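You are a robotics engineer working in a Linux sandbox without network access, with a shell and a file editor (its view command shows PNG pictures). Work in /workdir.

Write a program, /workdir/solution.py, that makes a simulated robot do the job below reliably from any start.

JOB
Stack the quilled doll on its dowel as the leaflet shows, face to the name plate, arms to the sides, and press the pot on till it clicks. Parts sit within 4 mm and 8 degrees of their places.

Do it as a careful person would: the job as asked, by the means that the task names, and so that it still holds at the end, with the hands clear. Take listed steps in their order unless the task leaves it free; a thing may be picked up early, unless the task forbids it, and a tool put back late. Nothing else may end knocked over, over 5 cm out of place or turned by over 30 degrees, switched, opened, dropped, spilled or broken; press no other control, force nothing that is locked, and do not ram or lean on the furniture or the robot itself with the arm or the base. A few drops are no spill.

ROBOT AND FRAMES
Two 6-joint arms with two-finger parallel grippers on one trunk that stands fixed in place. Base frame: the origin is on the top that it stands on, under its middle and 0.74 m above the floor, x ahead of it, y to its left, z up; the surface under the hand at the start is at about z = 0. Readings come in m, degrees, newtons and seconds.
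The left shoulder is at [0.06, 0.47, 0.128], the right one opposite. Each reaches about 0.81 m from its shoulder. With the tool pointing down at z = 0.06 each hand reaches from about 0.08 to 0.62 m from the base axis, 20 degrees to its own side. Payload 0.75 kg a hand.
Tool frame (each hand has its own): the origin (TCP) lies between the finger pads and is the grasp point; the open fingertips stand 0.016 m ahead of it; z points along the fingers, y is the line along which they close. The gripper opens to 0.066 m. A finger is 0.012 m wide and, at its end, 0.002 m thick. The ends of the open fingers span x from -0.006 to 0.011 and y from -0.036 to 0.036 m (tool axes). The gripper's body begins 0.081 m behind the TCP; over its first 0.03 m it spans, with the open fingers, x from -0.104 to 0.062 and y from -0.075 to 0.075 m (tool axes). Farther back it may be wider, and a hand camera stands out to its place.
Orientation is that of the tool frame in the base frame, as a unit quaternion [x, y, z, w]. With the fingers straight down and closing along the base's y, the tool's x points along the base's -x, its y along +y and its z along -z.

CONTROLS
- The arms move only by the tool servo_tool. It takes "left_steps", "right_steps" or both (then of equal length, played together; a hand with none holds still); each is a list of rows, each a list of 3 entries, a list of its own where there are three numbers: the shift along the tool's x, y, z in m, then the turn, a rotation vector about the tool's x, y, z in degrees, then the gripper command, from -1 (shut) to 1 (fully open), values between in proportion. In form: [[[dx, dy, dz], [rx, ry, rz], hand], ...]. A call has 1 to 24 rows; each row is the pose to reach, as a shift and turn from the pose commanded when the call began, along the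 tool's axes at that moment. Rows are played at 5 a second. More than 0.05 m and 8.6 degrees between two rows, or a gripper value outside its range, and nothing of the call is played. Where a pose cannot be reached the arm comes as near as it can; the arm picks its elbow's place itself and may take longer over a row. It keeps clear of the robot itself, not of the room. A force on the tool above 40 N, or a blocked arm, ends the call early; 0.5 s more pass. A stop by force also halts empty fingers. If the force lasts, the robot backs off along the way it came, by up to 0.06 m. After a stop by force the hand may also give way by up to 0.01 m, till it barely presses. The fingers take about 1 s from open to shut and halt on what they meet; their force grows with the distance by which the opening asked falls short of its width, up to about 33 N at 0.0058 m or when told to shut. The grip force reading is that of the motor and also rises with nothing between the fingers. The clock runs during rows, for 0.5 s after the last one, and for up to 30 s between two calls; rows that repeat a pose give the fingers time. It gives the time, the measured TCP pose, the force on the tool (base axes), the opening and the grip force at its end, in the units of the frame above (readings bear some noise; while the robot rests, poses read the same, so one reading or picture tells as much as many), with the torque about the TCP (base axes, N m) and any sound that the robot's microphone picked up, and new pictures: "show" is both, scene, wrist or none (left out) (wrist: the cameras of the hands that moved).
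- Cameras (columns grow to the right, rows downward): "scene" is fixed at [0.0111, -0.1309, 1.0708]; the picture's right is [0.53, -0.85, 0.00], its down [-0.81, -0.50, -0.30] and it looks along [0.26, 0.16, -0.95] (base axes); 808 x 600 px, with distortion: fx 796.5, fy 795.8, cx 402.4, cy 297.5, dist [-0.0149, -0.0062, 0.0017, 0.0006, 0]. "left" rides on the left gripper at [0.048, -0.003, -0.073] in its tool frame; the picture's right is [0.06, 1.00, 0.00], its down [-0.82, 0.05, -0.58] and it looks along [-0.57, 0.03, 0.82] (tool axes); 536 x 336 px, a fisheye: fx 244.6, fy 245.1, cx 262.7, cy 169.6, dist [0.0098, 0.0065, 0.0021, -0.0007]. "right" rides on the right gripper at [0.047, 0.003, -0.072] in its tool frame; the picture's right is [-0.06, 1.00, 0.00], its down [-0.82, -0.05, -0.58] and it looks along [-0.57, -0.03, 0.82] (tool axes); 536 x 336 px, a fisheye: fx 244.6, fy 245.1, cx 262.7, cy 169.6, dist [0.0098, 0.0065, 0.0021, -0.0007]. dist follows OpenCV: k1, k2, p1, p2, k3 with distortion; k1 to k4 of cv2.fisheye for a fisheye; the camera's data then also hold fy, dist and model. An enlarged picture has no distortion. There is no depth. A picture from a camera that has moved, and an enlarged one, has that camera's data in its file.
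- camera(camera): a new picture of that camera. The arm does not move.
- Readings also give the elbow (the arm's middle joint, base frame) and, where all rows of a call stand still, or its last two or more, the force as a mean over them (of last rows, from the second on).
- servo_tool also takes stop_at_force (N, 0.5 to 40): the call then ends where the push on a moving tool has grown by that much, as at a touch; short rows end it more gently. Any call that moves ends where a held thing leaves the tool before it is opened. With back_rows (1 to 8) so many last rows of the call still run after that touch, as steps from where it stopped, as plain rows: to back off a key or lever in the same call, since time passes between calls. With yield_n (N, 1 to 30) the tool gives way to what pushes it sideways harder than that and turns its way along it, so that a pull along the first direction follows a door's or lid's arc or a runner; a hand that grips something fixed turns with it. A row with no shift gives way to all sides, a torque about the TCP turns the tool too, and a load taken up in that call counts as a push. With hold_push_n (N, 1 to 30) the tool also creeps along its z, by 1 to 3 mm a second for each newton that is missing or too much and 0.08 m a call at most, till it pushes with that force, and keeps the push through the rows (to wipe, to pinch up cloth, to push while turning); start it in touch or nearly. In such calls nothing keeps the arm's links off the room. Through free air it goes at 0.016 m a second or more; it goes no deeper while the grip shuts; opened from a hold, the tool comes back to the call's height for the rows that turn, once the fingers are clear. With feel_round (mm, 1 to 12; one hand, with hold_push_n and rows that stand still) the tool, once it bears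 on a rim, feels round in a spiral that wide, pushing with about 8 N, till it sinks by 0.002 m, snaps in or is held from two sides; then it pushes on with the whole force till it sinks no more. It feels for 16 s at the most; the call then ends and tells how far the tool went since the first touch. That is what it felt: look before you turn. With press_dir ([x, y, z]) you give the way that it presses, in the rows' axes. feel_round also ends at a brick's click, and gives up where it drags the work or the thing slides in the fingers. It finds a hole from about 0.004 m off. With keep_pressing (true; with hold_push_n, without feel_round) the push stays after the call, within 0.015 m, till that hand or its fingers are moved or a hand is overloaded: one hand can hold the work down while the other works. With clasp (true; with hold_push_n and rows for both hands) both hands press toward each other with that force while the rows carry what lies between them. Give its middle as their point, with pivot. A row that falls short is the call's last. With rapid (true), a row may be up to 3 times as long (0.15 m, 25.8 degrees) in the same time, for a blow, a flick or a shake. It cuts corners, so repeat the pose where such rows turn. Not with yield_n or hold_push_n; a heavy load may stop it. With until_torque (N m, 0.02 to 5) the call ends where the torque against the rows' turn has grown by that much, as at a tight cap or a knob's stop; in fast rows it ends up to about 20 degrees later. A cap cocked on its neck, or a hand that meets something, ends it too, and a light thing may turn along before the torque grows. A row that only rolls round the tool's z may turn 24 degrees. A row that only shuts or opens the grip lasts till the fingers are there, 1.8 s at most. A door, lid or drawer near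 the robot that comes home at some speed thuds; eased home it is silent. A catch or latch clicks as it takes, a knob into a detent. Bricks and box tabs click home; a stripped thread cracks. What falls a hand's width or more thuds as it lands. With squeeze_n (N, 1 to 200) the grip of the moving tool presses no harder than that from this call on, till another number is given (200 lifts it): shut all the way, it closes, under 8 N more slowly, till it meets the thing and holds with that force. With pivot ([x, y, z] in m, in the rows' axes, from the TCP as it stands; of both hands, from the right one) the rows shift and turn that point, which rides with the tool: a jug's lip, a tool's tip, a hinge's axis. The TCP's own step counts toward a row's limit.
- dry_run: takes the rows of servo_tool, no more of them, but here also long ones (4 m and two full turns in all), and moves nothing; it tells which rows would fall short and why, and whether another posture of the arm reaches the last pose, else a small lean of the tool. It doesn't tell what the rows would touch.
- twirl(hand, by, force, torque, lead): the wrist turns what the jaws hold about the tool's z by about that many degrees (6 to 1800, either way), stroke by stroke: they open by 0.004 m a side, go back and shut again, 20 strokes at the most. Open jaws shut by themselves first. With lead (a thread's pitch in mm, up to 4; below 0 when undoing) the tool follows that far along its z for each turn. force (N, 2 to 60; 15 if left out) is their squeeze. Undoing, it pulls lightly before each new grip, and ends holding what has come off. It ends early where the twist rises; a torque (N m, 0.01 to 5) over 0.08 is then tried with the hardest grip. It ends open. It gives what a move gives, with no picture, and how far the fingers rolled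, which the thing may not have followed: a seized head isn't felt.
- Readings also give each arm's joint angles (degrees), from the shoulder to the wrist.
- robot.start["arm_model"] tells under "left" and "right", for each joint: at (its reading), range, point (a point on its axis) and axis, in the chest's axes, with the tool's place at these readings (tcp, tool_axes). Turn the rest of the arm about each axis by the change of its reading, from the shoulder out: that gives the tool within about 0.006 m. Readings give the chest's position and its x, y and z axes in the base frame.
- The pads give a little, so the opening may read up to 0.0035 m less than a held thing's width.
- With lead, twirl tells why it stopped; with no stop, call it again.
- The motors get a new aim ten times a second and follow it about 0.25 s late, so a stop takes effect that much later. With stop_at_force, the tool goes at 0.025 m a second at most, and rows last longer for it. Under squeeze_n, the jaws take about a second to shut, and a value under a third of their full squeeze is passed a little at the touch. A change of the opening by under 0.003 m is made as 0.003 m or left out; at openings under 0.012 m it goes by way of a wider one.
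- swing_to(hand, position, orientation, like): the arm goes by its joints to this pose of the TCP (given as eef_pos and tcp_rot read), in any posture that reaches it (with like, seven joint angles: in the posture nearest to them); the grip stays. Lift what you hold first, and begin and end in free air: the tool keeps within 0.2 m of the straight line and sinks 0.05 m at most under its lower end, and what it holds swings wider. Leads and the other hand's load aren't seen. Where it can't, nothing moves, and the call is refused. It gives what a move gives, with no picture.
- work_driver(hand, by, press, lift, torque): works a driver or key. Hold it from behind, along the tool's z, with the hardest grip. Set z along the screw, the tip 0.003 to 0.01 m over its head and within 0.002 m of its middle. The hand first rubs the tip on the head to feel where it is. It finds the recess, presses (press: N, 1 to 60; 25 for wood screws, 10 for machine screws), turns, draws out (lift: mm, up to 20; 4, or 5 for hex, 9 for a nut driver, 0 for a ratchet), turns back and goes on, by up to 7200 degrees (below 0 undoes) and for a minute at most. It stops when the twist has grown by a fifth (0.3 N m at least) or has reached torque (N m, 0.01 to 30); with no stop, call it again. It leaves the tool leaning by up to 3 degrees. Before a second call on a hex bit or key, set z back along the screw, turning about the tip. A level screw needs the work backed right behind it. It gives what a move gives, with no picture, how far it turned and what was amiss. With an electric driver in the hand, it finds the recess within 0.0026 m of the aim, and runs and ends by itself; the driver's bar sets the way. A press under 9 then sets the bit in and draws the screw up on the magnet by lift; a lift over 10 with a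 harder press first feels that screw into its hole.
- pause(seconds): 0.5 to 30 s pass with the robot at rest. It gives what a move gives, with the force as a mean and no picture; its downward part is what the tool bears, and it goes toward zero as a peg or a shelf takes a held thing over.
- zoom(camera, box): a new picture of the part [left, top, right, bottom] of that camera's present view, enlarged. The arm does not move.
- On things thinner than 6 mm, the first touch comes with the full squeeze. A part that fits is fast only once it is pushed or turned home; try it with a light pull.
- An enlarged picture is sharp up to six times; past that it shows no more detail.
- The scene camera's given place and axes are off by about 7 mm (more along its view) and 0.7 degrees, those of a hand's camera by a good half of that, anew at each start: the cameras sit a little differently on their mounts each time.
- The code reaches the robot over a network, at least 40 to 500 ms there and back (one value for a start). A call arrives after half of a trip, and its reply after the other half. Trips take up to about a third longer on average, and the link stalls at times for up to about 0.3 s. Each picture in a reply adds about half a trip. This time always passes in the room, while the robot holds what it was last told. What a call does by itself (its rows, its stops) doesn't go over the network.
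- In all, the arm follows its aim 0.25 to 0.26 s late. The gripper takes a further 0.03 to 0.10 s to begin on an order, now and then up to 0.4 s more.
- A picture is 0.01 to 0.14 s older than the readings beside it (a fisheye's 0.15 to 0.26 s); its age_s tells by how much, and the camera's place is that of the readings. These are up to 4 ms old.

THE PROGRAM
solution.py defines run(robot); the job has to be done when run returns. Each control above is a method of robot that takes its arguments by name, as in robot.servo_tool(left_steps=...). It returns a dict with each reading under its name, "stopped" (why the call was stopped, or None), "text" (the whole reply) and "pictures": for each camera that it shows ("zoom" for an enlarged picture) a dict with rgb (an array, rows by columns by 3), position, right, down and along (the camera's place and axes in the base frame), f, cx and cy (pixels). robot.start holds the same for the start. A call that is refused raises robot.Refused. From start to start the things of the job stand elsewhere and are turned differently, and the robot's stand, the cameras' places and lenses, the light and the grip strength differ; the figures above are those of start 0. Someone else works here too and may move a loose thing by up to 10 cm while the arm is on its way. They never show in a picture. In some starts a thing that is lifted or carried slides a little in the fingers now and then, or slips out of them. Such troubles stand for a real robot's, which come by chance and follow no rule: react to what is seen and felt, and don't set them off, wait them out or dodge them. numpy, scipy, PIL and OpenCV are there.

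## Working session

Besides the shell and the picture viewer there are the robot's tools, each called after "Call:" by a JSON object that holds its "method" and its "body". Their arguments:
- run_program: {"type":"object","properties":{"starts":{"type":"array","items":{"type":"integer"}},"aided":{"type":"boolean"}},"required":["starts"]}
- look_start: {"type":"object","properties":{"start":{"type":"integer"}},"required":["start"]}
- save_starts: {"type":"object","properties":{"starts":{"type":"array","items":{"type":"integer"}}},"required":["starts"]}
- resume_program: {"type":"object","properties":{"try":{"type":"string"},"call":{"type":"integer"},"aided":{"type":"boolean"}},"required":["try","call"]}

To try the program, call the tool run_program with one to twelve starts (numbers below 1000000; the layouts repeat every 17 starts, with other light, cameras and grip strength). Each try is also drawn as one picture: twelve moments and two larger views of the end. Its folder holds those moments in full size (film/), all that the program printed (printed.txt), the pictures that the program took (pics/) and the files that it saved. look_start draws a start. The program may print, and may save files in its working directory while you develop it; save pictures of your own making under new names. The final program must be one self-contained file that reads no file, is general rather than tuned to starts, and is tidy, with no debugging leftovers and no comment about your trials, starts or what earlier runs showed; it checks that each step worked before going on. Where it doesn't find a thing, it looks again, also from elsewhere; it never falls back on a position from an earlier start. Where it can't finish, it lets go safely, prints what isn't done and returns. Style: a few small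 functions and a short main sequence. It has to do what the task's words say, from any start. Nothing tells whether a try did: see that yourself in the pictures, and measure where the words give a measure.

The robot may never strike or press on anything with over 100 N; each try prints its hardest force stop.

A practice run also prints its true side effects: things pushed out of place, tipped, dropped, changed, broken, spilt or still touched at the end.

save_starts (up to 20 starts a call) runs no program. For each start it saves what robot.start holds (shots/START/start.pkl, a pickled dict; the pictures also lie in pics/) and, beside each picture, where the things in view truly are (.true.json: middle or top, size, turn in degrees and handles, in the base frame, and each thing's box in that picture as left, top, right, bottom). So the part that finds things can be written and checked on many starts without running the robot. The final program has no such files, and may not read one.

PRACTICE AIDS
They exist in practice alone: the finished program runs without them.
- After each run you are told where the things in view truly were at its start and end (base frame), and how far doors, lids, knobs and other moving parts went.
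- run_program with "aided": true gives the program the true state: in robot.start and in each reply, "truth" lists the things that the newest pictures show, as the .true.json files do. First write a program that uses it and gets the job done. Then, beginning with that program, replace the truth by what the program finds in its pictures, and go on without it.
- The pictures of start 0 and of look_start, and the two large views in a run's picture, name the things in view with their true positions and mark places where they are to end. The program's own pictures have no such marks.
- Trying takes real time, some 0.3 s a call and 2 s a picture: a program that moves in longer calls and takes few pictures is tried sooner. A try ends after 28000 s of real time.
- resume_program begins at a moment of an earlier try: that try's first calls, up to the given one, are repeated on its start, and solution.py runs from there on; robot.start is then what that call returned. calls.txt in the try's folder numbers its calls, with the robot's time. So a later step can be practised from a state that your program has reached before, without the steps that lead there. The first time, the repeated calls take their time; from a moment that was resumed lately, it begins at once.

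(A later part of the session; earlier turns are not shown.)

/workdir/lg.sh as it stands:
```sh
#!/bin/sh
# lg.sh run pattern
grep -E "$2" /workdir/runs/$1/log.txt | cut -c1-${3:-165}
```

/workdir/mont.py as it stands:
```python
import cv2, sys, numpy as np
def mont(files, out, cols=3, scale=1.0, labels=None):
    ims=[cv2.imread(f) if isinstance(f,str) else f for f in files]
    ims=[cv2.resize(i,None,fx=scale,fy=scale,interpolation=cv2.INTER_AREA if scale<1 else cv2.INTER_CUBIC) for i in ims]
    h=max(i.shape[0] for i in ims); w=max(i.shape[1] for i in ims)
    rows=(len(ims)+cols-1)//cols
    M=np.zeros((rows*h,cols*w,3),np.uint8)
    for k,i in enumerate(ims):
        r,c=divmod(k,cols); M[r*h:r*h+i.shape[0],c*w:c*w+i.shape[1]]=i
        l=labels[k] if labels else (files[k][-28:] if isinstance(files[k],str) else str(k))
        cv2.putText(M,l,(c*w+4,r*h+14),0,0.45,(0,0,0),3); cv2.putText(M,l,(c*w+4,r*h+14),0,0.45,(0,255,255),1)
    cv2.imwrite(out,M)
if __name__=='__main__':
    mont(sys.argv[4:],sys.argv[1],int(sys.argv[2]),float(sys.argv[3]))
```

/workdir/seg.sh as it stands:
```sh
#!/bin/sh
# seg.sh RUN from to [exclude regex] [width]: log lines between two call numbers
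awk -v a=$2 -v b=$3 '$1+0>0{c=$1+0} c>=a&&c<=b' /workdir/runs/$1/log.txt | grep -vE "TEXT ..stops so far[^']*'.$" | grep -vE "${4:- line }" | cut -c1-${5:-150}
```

Call:
{"method": "run_program", "body": {"starts": [31,48,65,22,40,28], "aided": true}}

```text
start 31: the program ran to its end; ended at 1293 s after 788 calls; force stops 0; side effects: none; picture: runs/023_start31/film.png
truly, at the start (base frame, m): doll stand middle [0.176, -0.037, 0.09], turned -91.0 degrees; skirt coil middle [0.319, 0.169, 0.013], turned 16.0 degrees; skirt coil middle [0.124, 0.077, 0.013], turned -57.0 degrees; skirt coil middle [0.338, 0.284, 0.005], turned -59.0 degrees; skirt coil middle [0.286, -0.058, 0.005], turned 99.0 degrees; skirt coil middle [0.243, 0.105, 0.013], turned -5.0 degrees; skirt coil middle [0.128, 0.186, 0.013], turned 15.0 degrees; belt coil middle [0.228, -0.152, 0.013], turned -28.0 degrees; bodice coil middle [0.417, -0.248, 0.01], turned 132.0 degrees; pair of arms middle [0.309, 0.027, 0.019], turned -29.0 degrees; necklace coil middle [0.376, -0.186, 0.005], turned -88.0 degrees; doll head middle [0.206, -0.339, 0.013], turned 108.0 degrees; head pad coil middle [0.343, -0.298, 0.013], turned -154.0 degrees; water pot middle [0.24, -0.21, 0.024], turned -90.0 degrees; doll leaflet middle [0.503, 0.083, 0.133], turned -94.0 degrees; board of skirt coils middle [0.223, 0.142, 0.004], turned -90.0 degrees
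truly, at the end (base frame, m): doll stand middle [0.176, -0.037, 0.09], turned -91.0 degrees; skirt coil middle [0.175, -0.037, 0.029], turned -52.0 degrees; skirt coil middle [0.176, -0.037, 0.039], turned -30.0 degrees; skirt coil middle [0.175, -0.037, 0.049], turned 131.0 degrees; skirt coil middle [0.176, -0.037, 0.059], turned 90.0 degrees; skirt coil middle [0.176, -0.037, 0.069], turned -144.0 degrees; skirt coil middle [0.176, -0.037, 0.078], turned -137.0 degrees; belt coil middle [0.176, -0.037, 0.088], turned -71.0 degrees; bodice coil middle [0.176, -0.037, 0.103], turned 172.0 degrees; pair of arms middle [0.176, -0.037, 0.131], turned -91.0 degrees; necklace coil middle [0.176, -0.037, 0.128], turned 161.0 degrees; doll head middle [0.18, -0.037, 0.145], turned -92.0 degrees; head pad coil middle [0.176, -0.037, 0.163], turned 56.0 degrees; water pot middle [0.176, -0.037, 0.184], turned -151.0 degrees; board of doll parts middle [0.24, -0.209, 0.004], turned -90.0 degrees; board of skirt coils middle [0.223, 0.143, 0.004], turned -90.0 degrees
Setback: the bodice is not in view.
Setback: the head needs another grip.
Setback: the head needs another grip.
Setback: the head pad is not in view.

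start 48: the program ran to its end; ended at 1082 s after 730 calls; force stops 0; side effects: none; picture: runs/023_start48/film.png
truly, at the start (base frame, m): doll stand middle [0.176, -0.037, 0.09], turned -91.0 degrees; skirt coil middle [0.319, 0.169, 0.013], turned 16.0 degrees; skirt coil middle [0.124, 0.077, 0.013], turned -57.0 degrees; skirt coil middle [0.338, 0.284, 0.005], turned -59.0 degrees; skirt coil middle [0.286, -0.058, 0.005], turned 99.0 degrees; skirt coil middle [0.243, 0.105, 0.013], turned -5.0 degrees; skirt coil middle [0.128, 0.186, 0.013], turned 15.0 degrees; belt coil middle [0.228, -0.152, 0.013], turned -28.0 degrees; bodice coil middle [0.417, -0.248, 0.01], turned 132.0 degrees; pair of arms middle [0.309, 0.027, 0.019], turned -29.0 degrees; necklace coil middle [0.376, -0.186, 0.005], turned -88.0 degrees; doll head middle [0.206, -0.339, 0.013], turned 108.0 degrees; head pad coil middle [0.343, -0.298, 0.013], turned -154.0 degrees; water pot middle [0.24, -0.21, 0.024], turned -90.0 degrees; board of doll parts middle [0.24, -0.21, 0.004], turned -90.0 degrees; board of skirt coils middle [0.223, 0.142, 0.004], turned -90.0 degrees
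truly, at the end (base frame, m): doll stand middle [0.176, -0.037, 0.09], turned -91.0 degrees; skirt coil middle [0.176, -0.038, 0.029], turned -44.0 degrees; skirt coil middle [0.175, -0.038, 0.039], turned -29.0 degrees; skirt coil middle [0.176, -0.038, 0.049], turned -69.0 degrees; skirt coil middle [0.175, -0.038, 0.059], turned 91.0 degrees; skirt coil middle [0.176, -0.038, 0.069], turned -144.0 degrees; skirt coil middle [0.176, -0.038, 0.078], turned -137.0 degrees; belt coil middle [0.176, -0.038, 0.088], turned -65.0 degrees; bodice coil middle [0.176, -0.038, 0.103], turned -33.0 degrees; pair of arms middle [0.176, -0.038, 0.131], turned 89.0 degrees; necklace coil middle [0.176, -0.038, 0.128], turned -30.0 degrees; doll head middle [0.179, -0.038, 0.145], turned -88.0 degrees; head pad coil middle [0.176, -0.037, 0.163], turned 175.0 degrees; water pot middle [0.176, -0.037, 0.184], turned -151.0 degrees; board of doll parts middle [0.24, -0.21, 0.004], turned -90.0 degrees; board of skirt coils middle [0.223, 0.142, 0.004], turned -90.0 degrees
Setback: the head needs another grip.
Setback: the head needs another grip.

start 65: the program ran to its end; ended at 1149 s after 729 calls; force stops 0; side effects: none; picture: runs/023_start65/film.png
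truly, at the start (base frame, m): doll stand middle [0.176, -0.037, 0.09], turned -91.0 degrees; skirt coil middle [0.319, 0.169, 0.013], turned 16.0 degrees; skirt coil middle [0.124, 0.077, 0.013], turned -57.0 degrees; skirt coil middle [0.337, 0.284, 0.005], turned -59.0 degrees; skirt coil middle [0.286, -0.058, 0.005], turned 99.0 degrees; skirt coil middle [0.243, 0.106, 0.013], turned -5.0 degrees; skirt coil middle [0.128, 0.186, 0.013], turned 15.0 degrees; belt coil middle [0.228, -0.152, 0.013], turned -28.0 degrees; bodice coil middle [0.417, -0.248, 0.01], turned 132.0 degrees; pair of arms middle [0.309, 0.028, 0.019], turned -29.0 degrees; necklace coil middle [0.376, -0.186, 0.005], turned -88.0 degrees; doll head middle [0.206, -0.339, 0.013], turned 108.0 degrees; head pad coil middle [0.343, -0.298, 0.013], turned -154.0 degrees; water pot middle [0.24, -0.21, 0.024], turned -90.0 degrees; doll leaflet middle [0.503, 0.083, 0.133], turned -94.0 degrees; board of skirt coils middle [0.223, 0.142, 0.004], turned -90.0 degrees
truly, at the end (base frame, m): doll stand middle [0.175, -0.039, 0.09], turned -90.0 degrees; skirt coil middle [0.175, -0.039, 0.029], turned -22.0 degrees; skirt coil middle [0.175, -0.039, 0.039], turned -18.0 degrees; skirt coil middle [0.175, -0.039, 0.049], turned 132.0 degrees; skirt coil middle [0.175, -0.039, 0.059], turned 91.0 degrees; skirt coil middle [0.175, -0.039, 0.069], turned -144.0 degrees; skirt coil middle [0.175, -0.039, 0.078], turned -136.0 degrees; belt coil middle [0.175, -0.039, 0.088], turned -68.0 degrees; bodice coil middle [0.175, -0.039, 0.103], turned -39.0 degrees; pair of arms middle [0.175, -0.039, 0.131], turned -91.0 degrees; necklace coil middle [0.175, -0.039, 0.128], turned 162.0 degrees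; doll head middle [0.179, -0.039, 0.145], turned -90.0 degrees; head pad coil middle [0.175, -0.039, 0.163], turned -73.0 degrees; water pot middle [0.175, -0.039, 0.184], turned -151.0 degrees; board of doll parts middle [0.24, -0.21, 0.004], turned -90.0 degrees; board of skirt coils middle [0.223, 0.142, 0.004], turned -90.0 degrees
Setback: the head needs another grip.
Setback: the head needs another grip.

start 22: the program ran to its end; ended at 1322 s after 856 calls; force stops 0; side effects: none; picture: runs/023_start22/film.png
truly, at the start (base frame, m): doll stand middle [0.287, -0.027, 0.09], turned -102.0 degrees; skirt coil middle [0.423, 0.205, 0.013], turned 59.0 degrees; skirt coil middle [0.169, 0.124, 0.005], turned -161.0 degrees; skirt coil middle [0.421, 0.299, 0.005], turned -12.0 degrees; skirt coil middle [0.285, 0.176, 0.013], turned 76.0 degrees; skirt coil middle [0.39, 0.009, 0.005], turned -143.0 degrees; skirt coil middle [0.319, 0.31, 0.005], turned -79.0 degrees; belt coil middle [0.295, -0.146, 0.013], turned 38.0 degrees; bodice coil middle [0.282, -0.257, 0.018], turned 134.0 degrees; pair of arms middle [0.421, -0.263, 0.026], turned 93.0 degrees; necklace coil middle [0.481, -0.179, 0.005], turned 132.0 degrees; doll head middle [0.385, 0.079, 0.021], turned 33.0 degrees; head pad coil middle [0.343, -0.122, 0.013], turned 146.0 degrees; water pot middle [0.34, -0.21, 0.024], turned -90.0 degrees; board of doll parts middle [0.34, -0.21, 0.004], turned -90.0 degrees; board of skirt coils middle [0.34, 0.16, 0.004], turned -90.0 degrees
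truly, at the end (base frame, m): doll stand middle [0.287, -0.027, 0.09], turned -102.0 degrees; skirt coil middle [0.287, -0.026, 0.029], turned 147.0 degrees; skirt coil middle [0.287, -0.026, 0.039], turned 178.0 degrees; skirt coil middle [0.287, -0.026, 0.049], turned 75.0 degrees; skirt coil middle [0.287, -0.026, 0.059], turned 51.0 degrees; skirt coil middle [0.287, -0.026, 0.069], turned -116.0 degrees; skirt coil middle [0.287, -0.026, 0.078], turned 32.0 degrees; belt coil middle [0.287, -0.026, 0.088], turned 62.0 degrees; bodice coil middle [0.287, -0.026, 0.103], turned -171.0 degrees; pair of arms middle [0.287, -0.026, 0.131], turned 78.0 degrees; necklace coil middle [0.287, -0.026, 0.128], turned 36.0 degrees; doll head middle [0.291, -0.027, 0.145], turned -101.0 degrees; head pad coil middle [0.286, -0.027, 0.163], turned 38.0 degrees; water pot middle [0.287, -0.027, 0.184], turned 149.0 degrees; board of doll parts middle [0.339, -0.21, 0.004], turned -90.0 degrees; board of skirt coils middle [0.34, 0.16, 0.004], turned -90.0 degrees
Setback: the orange skirt coil is not in view.
Setback: the orange skirt coil is not in view.
Setback: the orange skirt coil is not in view.

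start 40: the program ran to its end; ended at 1159 s after 651 calls; force stops 0; side effects: none; picture: runs/023_start40/film.png
truly, at the start (base frame, m): doll stand middle [0.125, -0.011, 0.09], turned -100.0 degrees; skirt coil middle [0.236, 0.337, 0.005], turned 20.0 degrees; skirt coil middle [0.13, 0.093, 0.013], turned 8.0 degrees; skirt coil middle [0.259, 0.046, 0.009], turned 53.0 degrees; skirt coil middle [0.037, 0.197, 0.005], turned -149.0 degrees; skirt coil middle [0.163, 0.218, 0.013], turned -53.0 degrees; skirt coil middle [0.156, 0.313, 0.005], turned -56.0 degrees; belt coil middle [0.144, -0.128, 0.013], turned -169.0 degrees; bodice coil middle [0.157, -0.262, 0.018], turned -10.0 degrees; pair of arms middle [0.398, -0.281, 0.018], turned -81.0 degrees; necklace coil middle [0.283, -0.156, 0.013], turned -93.0 degrees; doll head middle [0.269, -0.087, 0.013], turned 131.0 degrees; head pad coil middle [0.163, -0.356, 0.005], turned 29.0 degrees; water pot middle [0.203, -0.219, 0.024], turned -93.0 degrees; doll leaflet middle [0.421, 0.125, 0.133], turned -86.0 degrees; board of skirt coils middle [0.19, 0.16, 0.004], turned -90.0 degrees
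truly, at the end (base frame, m): doll stand middle [0.125, -0.012, 0.09], turned -99.0 degrees; skirt coil middle [0.125, -0.012, 0.029], turned 3.0 degrees; skirt coil middle [0.125, -0.011, 0.039], turned 20.0 degrees; skirt coil middle [0.126, -0.012, 0.049], turned 12.0 degrees; skirt coil middle [0.125, -0.012, 0.059], turned 23.0 degrees; skirt coil middle [0.125, -0.012, 0.069], turned 117.0 degrees; skirt coil middle [0.125, -0.012, 0.078], turned 109.0 degrees; belt coil middle [0.125, -0.012, 0.088], turned -8.0 degrees; bodice coil middle [0.125, -0.012, 0.103], turned -77.0 degrees; pair of arms middle [0.125, -0.012, 0.131], turned -98.0 degrees; necklace coil middle [0.125, -0.012, 0.128], turned -26.0 degrees; doll head middle [0.13, -0.012, 0.145], turned -100.0 degrees; head pad coil middle [0.126, -0.011, 0.163], turned -64.0 degrees; water pot middle [0.125, -0.012, 0.184], turned 139.0 degrees; board of doll parts middle [0.202, -0.218, 0.004], turned -94.0 degrees; doll leaflet middle [0.421, 0.125, 0.133], turned -86.0 degrees

start 28: the program ran to its end; ended at 1044 s after 663 calls; force stops 0; side effects: none; picture: runs/023_start28/film.png
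truly, at the start (base frame, m): doll stand middle [0.277, -0.025, 0.09], turned -89.0 degrees; skirt coil middle [0.392, 0.006, 0.005], turned 168.0 degrees; skirt coil middle [0.311, 0.102, 0.013], turned -114.0 degrees; skirt coil middle [0.336, 0.305, 0.005], turned -61.0 degrees; skirt coil middle [0.155, 0.137, 0.005], turned -133.0 degrees; skirt coil middle [0.185, 0.255, 0.005], turned 42.0 degrees; skirt coil middle [0.425, 0.174, 0.013], turned -58.0 degrees; belt coil middle [0.294, -0.138, 0.013], turned -159.0 degrees; bodice coil middle [0.47, -0.28, 0.013], turned 100.0 degrees; pair of arms middle [0.539, -0.217, 0.018], turned -113.0 degrees; necklace coil middle [0.416, -0.205, 0.013], turned 143.0 degrees; doll head middle [0.319, -0.346, 0.013], turned -175.0 degrees; head pad coil middle [0.418, -0.124, 0.013], turned -61.0 degrees; water pot middle [0.34, -0.21, 0.024], turned -90.0 degrees; board of doll parts middle [0.34, -0.21, 0.004], turned -90.0 degrees; board of skirt coils middle [0.34, 0.16, 0.004], turned -90.0 degrees
truly, at the end (base frame, m): doll stand middle [0.277, -0.027, 0.09], turned -89.0 degrees; skirt coil middle [0.278, -0.027, 0.029], turned 68.0 degrees; skirt coil middle [0.277, -0.027, 0.039], turned 120.0 degrees; skirt coil middle [0.278, -0.027, 0.049], turned -55.0 degrees; skirt coil middle [0.277, -0.026, 0.059], turned 110.0 degrees; skirt coil middle [0.277, -0.026, 0.069], turned -127.0 degrees; skirt coil middle [0.277, -0.026, 0.078], turned 157.0 degrees; belt coil middle [0.277, -0.026, 0.088], turned 81.0 degrees; bodice coil middle [0.277, -0.026, 0.103], turned -113.0 degrees; pair of arms middle [0.277, -0.026, 0.131], turned -88.0 degrees; necklace coil middle [0.277, -0.026, 0.128], turned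 128.0 degrees; doll head middle [0.281, -0.026, 0.145], turned -88.0 degrees; head pad coil middle [0.277, -0.026, 0.163], turned -160.0 degrees; water pot middle [0.277, -0.027, 0.184], turned 153.0 degrees; board of doll parts middle [0.34, -0.21, 0.004], turned -90.0 degrees; board of skirt coils middle [0.34, 0.16, 0.004], turned -90.0 degrees
```

```bash
cd /workdir; for s in 31 48 65 22 40 28; do echo "== $s"; ./lg.sh 023_start$s '!!|TURNED|TEXT|real time' 130; done
```

```text
== 31
104 !! locate the pair of arms is not in view [0.64]
106 !! locate the pair of arms is not in view [0.62]
274 !! locate the teal skirt coil is not in view [0.62]
!! NOT SEATED teal skirt coil ([0.8, -0.0, 6.1], 0.6) t=591
446 !! locate the bodice is not in view [0.52]
451 !! locate the bodice is not in view [1.47]
!! NOT SEATED bodice ([243.9, -210.5, -96.2], 0.0) t=988
454 !! locate the bodice is not in view [0.57]
577 !! thread_on the head needs another grip 
595 !! locate the head is not in view [0.66]
!! NOT SEATED head ([160.2, -347.0, -125.6], 120.8) t=1370
617 !! thread_on the head needs another grip 
634 !! locate the head is not in view [0.78]
!! NOT SEATED head ([157.2, -358.1, -129.8], 75.3) t=1446
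692 !! locate the head pad is not in view [0.95]
695 !! locate the head pad is not in view [1.01]
710 !! locate the head pad is not in view [0.51]
!! NOT SEATED head pad ([191.0, -321.9, -158.3], 1.1) t=1579
745 ## TURNED doll head -92.0 -91.0
746 ## TURNED doll head -91.0 -92.0
780    TEXT ['heard: snap']
real time 1826 cpu 137 mem 502
== 48
103 !! locate the pair of arms is not in view [0.79]
105 !! locate the pair of arms is not in view [0.65]
110 !! locate the pair of arms is not in view [1.52]
559 !! thread_on the head needs another grip 
577 !! locate the head is not in view [0.83]
!! NOT SEATED head ([158.3, -348.0, -125.4], 119.8) t=1204
595 !! thread_on the head needs another grip 
612 !! locate the head is not in view [0.78]
!! NOT SEATED head ([158.1, -346.1, -126.6], 167.7) t=1296
652 ## TURNED doll head -90.0 -88.0
722    TEXT ['heard: snap']
real time 1521 cpu 116 mem 500
== 65
103 !! locate the pair of arms is not in view [0.61]
105 !! locate the pair of arms is not in view [0.62]
260 ## TURNED doll stand -91.0 -90.0
269 !! locate the teal skirt coil is not in view [0.64]
!! NOT SEATED teal skirt coil ([0.7, -0.4, 6.6], 0.2) t=571
507 ## TURNED pair of arms -90.0 -91.0
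557 !! thread_on the head needs another grip 
574 !! locate the head is not in view [0.46]
!! NOT SEATED head ([161.1, -345.9, -125.7], 120.7) t=1247
592 !! thread_on the head needs another grip 
609 !! locate the head is not in view [0.67]
!! NOT SEATED head ([161.0, -354.5, -131.1], 75.5) t=1339
685 ## TURNED doll head -91.0 -90.0
721    TEXT ['heard: snap']
real time 1544 cpu 126 mem 501
== 22
130 !! locate the orange skirt coil is not in view [1.28]
132 !! locate the orange skirt coil is not in view [0.64]
133 !! locate the orange skirt coil is not in view [0.48]
134 !! locate the orange skirt coil is not in view [0.7]
138 !! locate the orange skirt coil is not in view [0.21]
143 !! locate the orange skirt coil is not in view [1.33]
145 !! locate the orange skirt coil is not in view [1.23]
146 !! locate the orange skirt coil is not in view [0.74]
150 !! locate the orange skirt coil is not in view [0.64]
152 !! locate the orange skirt coil is not in view [0.78]
152 !! examine the orange skirt coil cannot be found 
!! MISSED TIP (-2.8 0.7 180.4) t14.7 y-179.9
316 ## TURNED doll stand -102.0 -101.0
355 ## TURNED doll stand -101.0 -102.0
363 !! locate the orange skirt coil is not in view [0.55]
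!! NOT SEATED orange skirt coil ([-1.0, -0.3, 6.1], 0.5) t=726
!! NOT SEATED orange skirt coil ([8.3, -5.6, 15.0], 89.8) t=742
374 !! locate the orange skirt coil is not in view [1.37]
383 !! locate the orange skirt coil is not in view [0.87]
!! NOT SEATED orange skirt coil ([8.6, -6.9, 14.8], 89.8) t=789
394 !! locate the orange skirt coil is not in view [1.32]
396 !! locate the orange skirt coil is not in view [0.64]
404 !! locate the orange skirt coil is not in view [0.72]
411 !! locate the orange skirt coil is not in view [1.33]
!! NOT SEATED orange skirt coil ([8.0, -5.2, 16.8], 89.8) t=846
419 !! locate the orange skirt coil is not in view [0.78]
!! NOT SEATED orange skirt coil ([8.9, -6.6, 14.4], 89.8) t=882
430 !! locate the orange skirt coil is not in view [1.02]
473 ## TURNED doll stand -102.0 -101.0
550 ## TURNED doll stand -101.0 -102.0
667 ## TURNED pair of arms 78.0 70.0
!! NOT SEATED pair of arms ([-0.1, 0.1, -0.4], 8.5) t=1406
676 !! locate the pair of arms is not in view [0.96]
!! NOT SEATED pair of arms ([0.4, 1.4, -1.0], 8.7) t=1422
731 ## TURNED doll stand -102.0 -101.0
733 ## TURNED pair of arms 79.0 78.0
771 ## TURNED doll stand -101.0 -102.0
847    TEXT ['heard: snap']
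real time 1886 cpu 137 mem 504
== 40
107 !! locate the pair of arms is not in view [1.59]
113 !! locate the bodice is not in view [1.17, 1.57, 0.53]
115 !! locate the bodice is not in view [1.2]
301 ## TURNED doll stand -100.0 -99.0
494 ## TURNED pair of arms -99.0 -98.0
643    TEXT ['heard: snap']
real time 1601 cpu 102 mem 502
== 28
103 !! locate the pair of arms is not in view [0.45]
105 !! locate the pair of arms is not in view [0.44]
182 !! locate the red skirt coil is not in view [0.7]
!! NOT SEATED red skirt coil ([-0.2, -0.0, 26.3], 0.7) t=391
573 ## TURNED doll stand -89.0 -88.0
574 ## TURNED doll stand -88.0 -89.0
575 ## TURNED doll head -89.0 -88.0
654    TEXT ['heard: snap']
real time 1524 cpu 89 mem 505
```

```bash
cd /workdir && ./seg.sh 023_start22 340 450 'line|TEXT' 140; ls runs/023_start22/ | grep -E 'orange' | tr '\n' ' '; cd runs/023_start22; python ../../mont.py ../../v/a.png 4 0.6 o_0130*orange* o_0143*orange* o_036[3-9]*orange* o_037*orange* o_038*orange* o_039*orange* o_04[0-4]*orange*
```

```text
343   measure_hold (290.8 -34.7 200.2) t1.1 y-31.5 share 0.84 fit [1.74] [292 -30 204] t1 y-45
      hold [-3.1  0.1 12.5] axis [47.7  0.3] w 0.0401 13.9
350   measure_hold (292.5 -37.4 180.3) t3.2 y-31.2 share 0.86 fit [1.74] [294 -33 184] t4 y-45
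      hold [-2.8  0.1 12. ] axis [52.1  0.3] w 0.0401 13.9
355 ## TURNED doll stand -101.0 -102.0
356 ## MOVED doll stand [0.287, -0.03, 0.09] [0.284, -0.029, 0.09] 0
363 !! locate the orange skirt coil is not in view [0.55]
!! NOT SEATED orange skirt coil ([-1.0, -0.3, 6.1], 0.5) t=726
369   stand (283.9 -29.4 -0.3) t0.0 y168.1 tilt 0.4 share 0.73 [284 -29  90] t0 y168
370   is_seated (292.2 -35.0 73.7) t89.8 y175.7 share 0.79 fit [1.53] [292 -35  74] t90 y-4
!! NOT SEATED orange skirt coil ([8.3, -5.6, 15.0], 89.8) t=742
374 !! locate the orange skirt coil is not in view [1.37]
379   examine (292.7 -35.1 72.7) t90.0 y175.8 share 0.89 fit [1.6] [292 -35  74] t90 y-4
379 PLAN orange skirt coil pick 0.09 right tilt 49 heading -160 [  46.   40.   69.   40.   89. -147.]
383 !! locate the orange skirt coil is not in view [0.87]
388   stand (283.5 -28.2 -1.4) t0.0 y168.2 tilt 0.4 share 0.73 [284 -29  90] t0 y168
389   is_seated (292.1 -35.1 72.4) t89.8 y175.7 share 0.79 fit [1.66] [292 -35  74] t90 y-4
!! NOT SEATED orange skirt coil ([8.6, -6.9, 14.8], 89.8) t=789
394 !! locate the orange skirt coil is not in view [1.32]
396 !! locate the orange skirt coil is not in view [0.64]
400   examine (292.4 -35.0 74.2) t89.8 y175.7 share 0.80 fit [1.55] [292 -35  74] t90 y-4
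400 PLAN orange skirt coil pick 0.08 right tilt 49 heading -160 [  46.   40.   69.   40.   89. -147.]
404 !! locate the orange skirt coil is not in view [0.72]
410   stand (284.4 -29.9 -1.6) t0.0 y168.5 tilt 0.3 share 0.78 [284 -29  90] t0 y168
411 !! locate the orange skirt coil is not in view [1.33]
!! NOT SEATED orange skirt coil ([8.0, -5.2, 16.8], 89.8) t=846
415   examine (292.5 -35.1 72.4) t90.0 y175.9 share 0.89 fit [1.58] [292 -35  74] t90 y-4
415 PLAN orange skirt coil pick 0.09 right tilt 49 heading -160 [  46.   40.   69.   40.   89. -147.]
419 !! locate the orange skirt coil is not in view [0.78]
424   stand (283.6 -28.2 -1.3) t0.0 y168.2 tilt 0.5 share 0.73 [284 -29  90] t0 y168
425   is_seated (292.5 -34.8 72.1) t89.8 y175.7 share 0.79 fit [1.65] [292 -35  74] t90 y-4
!! NOT SEATED orange skirt coil ([8.9, -6.6, 14.4], 89.8) t=882
430 !! locate the orange skirt coil is not in view [1.02]
435   examine (292.3 -34.9 73.6) t89.8 y175.7 share 0.79 fit [1.56] [292 -35  74] t90 y-4
435 PLAN orange skirt coil pick 0.08 right tilt 49 heading -160 [  46.   40.   69.   40.   89. -147.]
439   approach (292.0 -34.5 72.4) t90.8 y175.9 share 0.50 fit [1.17] [292 -35  74] t90 y-4
o_0130_FAIL_orange_skirt_coil.jpg o_0132_FAIL_orange_skirt_coil.jpg o_0133_FAIL_orange_skirt_coil.jpg o_0134_FAIL_orange_skirt_coil.jpg o_0138_FAIL_orange_skirt_coil.jpg o_0143_FAIL_orange_skirt_coil.jpg o_0145_FAIL_orange_skirt_coil.jpg o_0146_FAIL_orange_skirt_coil.jpg o_0150_FAIL_orange_skirt_coil.jpg o_0152_FAIL_orange_skirt_coil.jpg o_0327_approach_orange_skirt_coil.jpg o_0334_measure_hold_orange_skirt_coil.jpg o_0339_measure_hold_orange_skirt_coil.jpg o_0343_measure_hold_orange_skirt_coil.jpg o_0350_measure_hold_orange_skirt_coil.jpg o_0363_FAIL_orange_skirt_coil.jpg o_0370_is_seated_orange_skirt_coil.jpg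 o_0374_FAIL_orange_skirt_coil.jpg o_0379_examine_orange_skirt_coil.jpg o_0383_FAIL_orange_skirt_coil.jpg o_0389_is_seated_orange_skirt_coil.jpg o_0394_FAIL_orange_skirt_coil.jpg o_0396_FAIL_orange_skirt_coil.jpg o_0400_examine_orange_skirt_coil.jpg o_0404_FAIL_orange_skirt_coil.jpg o_0411_FAIL_orange_skirt_coil.jpg o_0415_examine_orange_skirt_coil.jpg o_0419_FAIL_orange_skirt_coil.jpg o_0425_is_seated_orange_skirt_coil.jpg o_0430_FAIL_orange_skirt_coil.jpg o_0435_examine_orange_skirt_coil.jpg o_0439_approach_orange_skirt_coil.jpg o_0453_measure_hold_orange_skirt_coil.jpg o_0458_measure_hold_orange_skirt_coil.jpg o_0461_measure_hold_orange_skirt_coil.jpg o_0469_measure_hold_orange_skirt_coil.jpg o_0482_is_seated_orange_skirt_coil.jpg 
```

View /workdir/v/a.png

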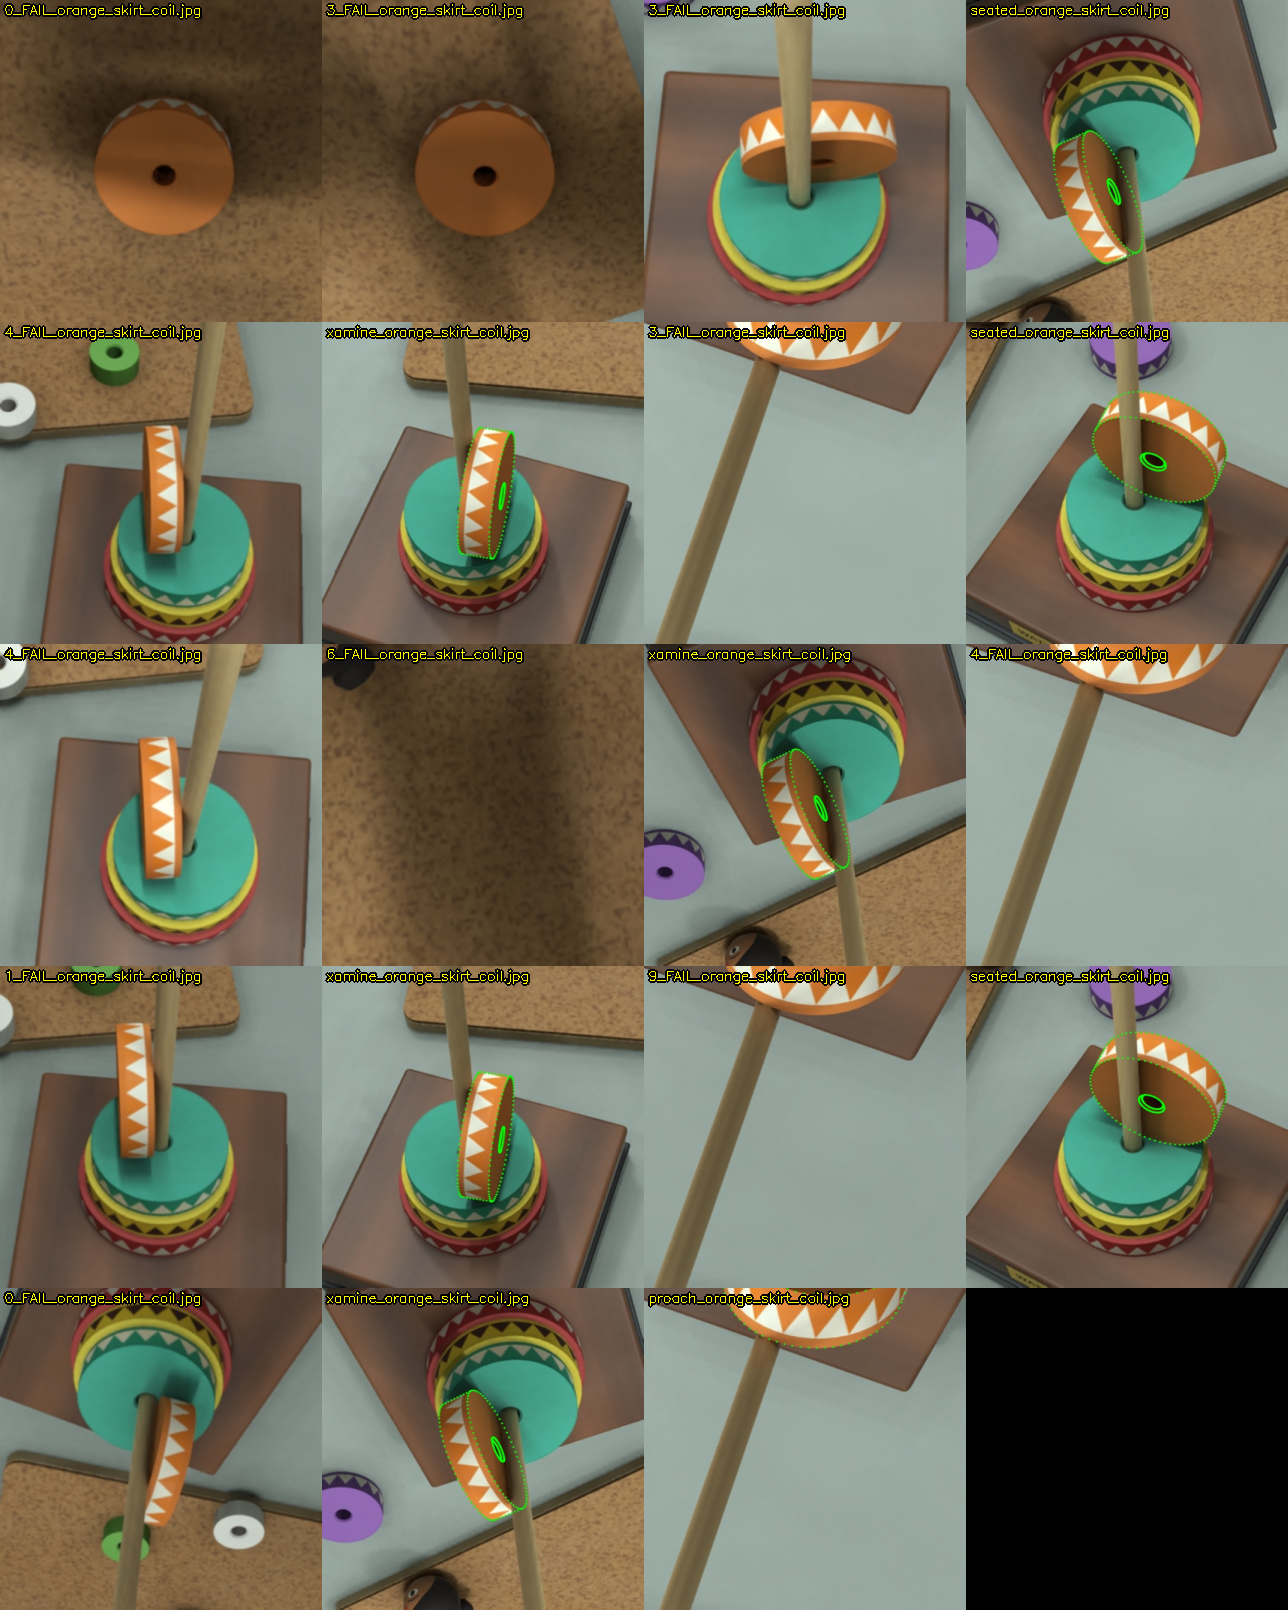

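```bash
cd /workdir && ./lg.sh 023_start22 '^cal|  stand' 130 | head -16; ./seg.sh 023_start22 326 362 'TEXT' 130; ./seg.sh 023_start22 655 672 'TEXT' 130; cd runs/023_start22; python ../../mont.py ../../v/a.png 3 1 o_033*stand* o_0343* o_0350*
```

```text
cal [ 0.7 -0.3  0.2 -2.4 -0.5  0.4] [ 2.7 -0.6  1.6] [ 1.2  0.  -1.4]
cal [-0.9  0.   0.1  2.   0.4  1.3] [-2.5  3.6 -6.7] [ 1.5  0.7 -0.4]
169   stand (287.2 -29.7 -1.2) t0.0 y168.2 tilt 0.6 share 0.91 [287 -27  90] t0 y168
187   stand (286.8 -30.3 -1.1) t0.0 y168.3 tilt 0.8 share 0.88 [287 -27  90] t0 y168
230   stand (288.1 -32.0 -1.1) t0.0 y168.4 tilt 0.8 share 0.74 [288 -28  90] t0 y168
254   stand (286.8 -30.4 -1.8) t0.0 y168.2 tilt 0.7 share 0.81 [288 -28  90] t0 y168
301   stand (287.7 -32.5 -0.6) t0.0 y168.4 tilt 0.9 share 0.78 [288 -28  90] t0 y168
338   stand (290.2 -34.4 -1.1) t0.0 y168.5 tilt 0.8 share 0.70 [289 -30  90] t0 y169
369   stand (283.9 -29.4 -0.3) t0.0 y168.1 tilt 0.4 share 0.73 [284 -29  90] t0 y168
388   stand (283.5 -28.2 -1.4) t0.0 y168.2 tilt 0.4 share 0.73 [284 -29  90] t0 y168
410   stand (284.4 -29.9 -1.6) t0.0 y168.5 tilt 0.3 share 0.78 [284 -29  90] t0 y168
424   stand (283.6 -28.2 -1.3) t0.0 y168.2 tilt 0.5 share 0.73 [284 -29  90] t0 y168
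457   stand (284.2 -27.5 -1.1) t0.0 y168.2 tilt 0.3 share 0.81 [284 -29  90] t0 y168
499   stand (285.6 -26.6 -0.5) t0.0 y168.0 tilt 0.2 share 0.82 [285 -28  90] t0 y169
537   stand (284.6 -31.8 -2.4) t0.0 y168.5 tilt 0.8 share 0.68 [285 -28  90] t0 y169
578   stand (286.2 -29.2 -2.1) t0.0 y167.0 tilt 0.4 share 0.78 [286 -29  90] t0 y168
327   approach (286.2 173.2 11.9) t0.8 y0.0 share 0.85 fit [1.74] [285 176  13] t0 y-14
329      line z33.4 err [-1.2 -0.6  1.4] F [1.2, -2.2, 3.4] 0.0529
330      line z21.4 err [-0.4  0.   0.2] F [-0.1, -1.7, 3.8] 0.0529
332      line z61.0 err [-0.6 -1.9 -1.4] F [0.3, 1.3, -6.3] 0.0401
334   measure_hold (286.1 170.2 50.5) t1.9 y0.0 share 0.83 fit [1.73] [286 174  52] t1 y-14
      hold [-2.8  0.1 12.1] axis [48.4  0.4] w 0.0401 13.9
338   stand (290.2 -34.4 -1.1) t0.0 y168.5 tilt 0.8 share 0.70 [289 -30  90] t0 y169
339   measure_hold (356.0 -48.6 214.6) t0.8 y-31.5 share 0.84 fit [1.74] [357 -44 217] t1 y-45
      hold [-3.   0.1 12.3] axis [47.9  0.3] w 0.0401 14.2
340      line z207.3 err [-0.4 -1.2 -5.3] F [2.9, -14.6, 0.1] 0.0401
341      line z207.3 err [-0.6  1.   0.3] F [-0.1, -1.5, -5.1] 0.0401
343   measure_hold (290.8 -34.7 200.2) t1.1 y-31.5 share 0.84 fit [1.74] [292 -30 204] t1 y-45
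      hold [-3.1  0.1 12.5] axis [47.7  0.3] w 0.0401 13.9
344      line z200.6 err [-0.4 -0.3  2. ] F [0.4, -12.4, 1.8] 0.0401
345      line z196.6 err [-0.2  0.2 -2. ] F [-0.1, -10.3, 3.1] 0.0401
346      line z190.9 err [ 0.4 -0.8  1.2] F [0.3, -5.9, 2.9] 0.0401
347      line z187.2 err [0.8 0.5 3.4] F [-1.9, 13.2, -2.3] 0.0401
348      line z183.6 err [ 1.6 -0.9  6.3] F [-0.2, -5.1, 9.7] 0.0401
350   measure_hold (292.5 -37.4 180.3) t3.2 y-31.2 share 0.86 fit [1.74] [294 -33 184] t4 y-45
      hold [-2.8  0.1 12. ] axis [52.1  0.3] w 0.0401 13.9
351      line z170.5 err [2.9 1.5 1. ] F [3.3, -3.0, 6.6] 0.0401
352      line z151.1 err [ 3.6  2.9 -4.9] F [3.2, -2.1, 4.9] 0.04
353      line z131.8 err [ 2.8  1.8 -0.7] F [3.8, -1.9, 4.6] 0.04
354      line z112.4 err [ 1.4 -0.6  0.9] F [4.9, -3.2, 5.1] 0.0398
355 ## TURNED doll stand -101.0 -102.0
355      line z93.0 err [ 0.6 -0.   0.6] F [4.5, -2.5, 5.4] 0.0398
356 ## MOVED doll stand [0.287, -0.03, 0.09] [0.284, -0.029, 0.09] 0
356      line z73.7 err [-1.1 -0.4 -0.1] F [4.6, -2.7, 6.4] 0.0398
358      line z83.9 err [ 2.5  0.4 -4. ] F [1.1, -12.1, -3.1] 0.0488
359      line z122.9 err [-0.9  0.3 -0.3] F [0.4, 0.8, -7.0] 0.0488
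360      line z166.0 err [0.9 0.1 0.3] F [-0.1, 0.6, -5.3] 0.0488
361      line z209.0 err [-1.4  1.  -0. ] F [-0.8, -0.4, -6.3] 0.0488
655   measure_hold (286.8 -27.0 194.4) t1.1 y-11.8 share 0.77 fit [1.67] [286 -28 209] t1 y-12
      hold [-2.1 -0.1 12.3] axis [35.4 -0.2] w 0.0256 14.0
656      line z200.1 err [-0.2 -0.1 -1.6] F [7.7, 10.3, 2.2] 0.0256
657      line z196.1 err [ 0.9 -0.2  1.3] F [4.8, 10.8, 3.2] 0.0256
658      line z192.6 err [-0.   0.1  0.4] F [4.2, 4.9, 3.8] 0.0256
659      line z187.9 err [0.5 0.4 1.7] F [2.9, 3.4, 7.2] 0.0256
660      line z183.1 err [ 0.1 -0.7 -1.8] F [0.7, -1.6, 2.0] 0.0256
662   measure_hold (286.6 -27.3 170.5) t0.6 y-11.4 share 0.77 fit [1.67] [286 -28 185] t1 y-11
      hold [-2.  -0.1 12.2] axis [35.3 -0.3] w 0.0256 14.8
663      line z164.7 err [0.6 0.3 2.7] F [0.5, -1.7, 6.4] 0.0256
664      line z148.4 err [ 0.4  0.  -0.3] F [2.3, 0.4, 5.3] 0.0256
665      line z132.0 err [ 0.4 -0.5 -0.1] F [2.1, 0.4, 6.6] 0.0256
666 ## MOVED pair of arms [0.286, -0.028, 0.136] [0.286, -0.028, 0.131] 0
667 ## TURNED pair of arms 78.0 70.0
667      line z150.6 err [-0.1  2.6 -1. ] F [6.2, 10.1, -0.8] 0.0346
668      line z209.0 err [ 0.9 -2.1 -0.8] F [-0.6, -0.9, -6.9] 0.0346
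670   is_seated (286.6 -27.5 116.5) t0.3 y159.9 share 0.70 fit [1.48] [286 -28 131] t0 y-20
!! NOT SEATED pair of arms ([-0.1, 0.1, -0.4], 8.5) t=1406
671      line z249.3 err [ 1.1 -0.5 -0.8] F [-0.7, -1.3, -6.4] 0.0661
```

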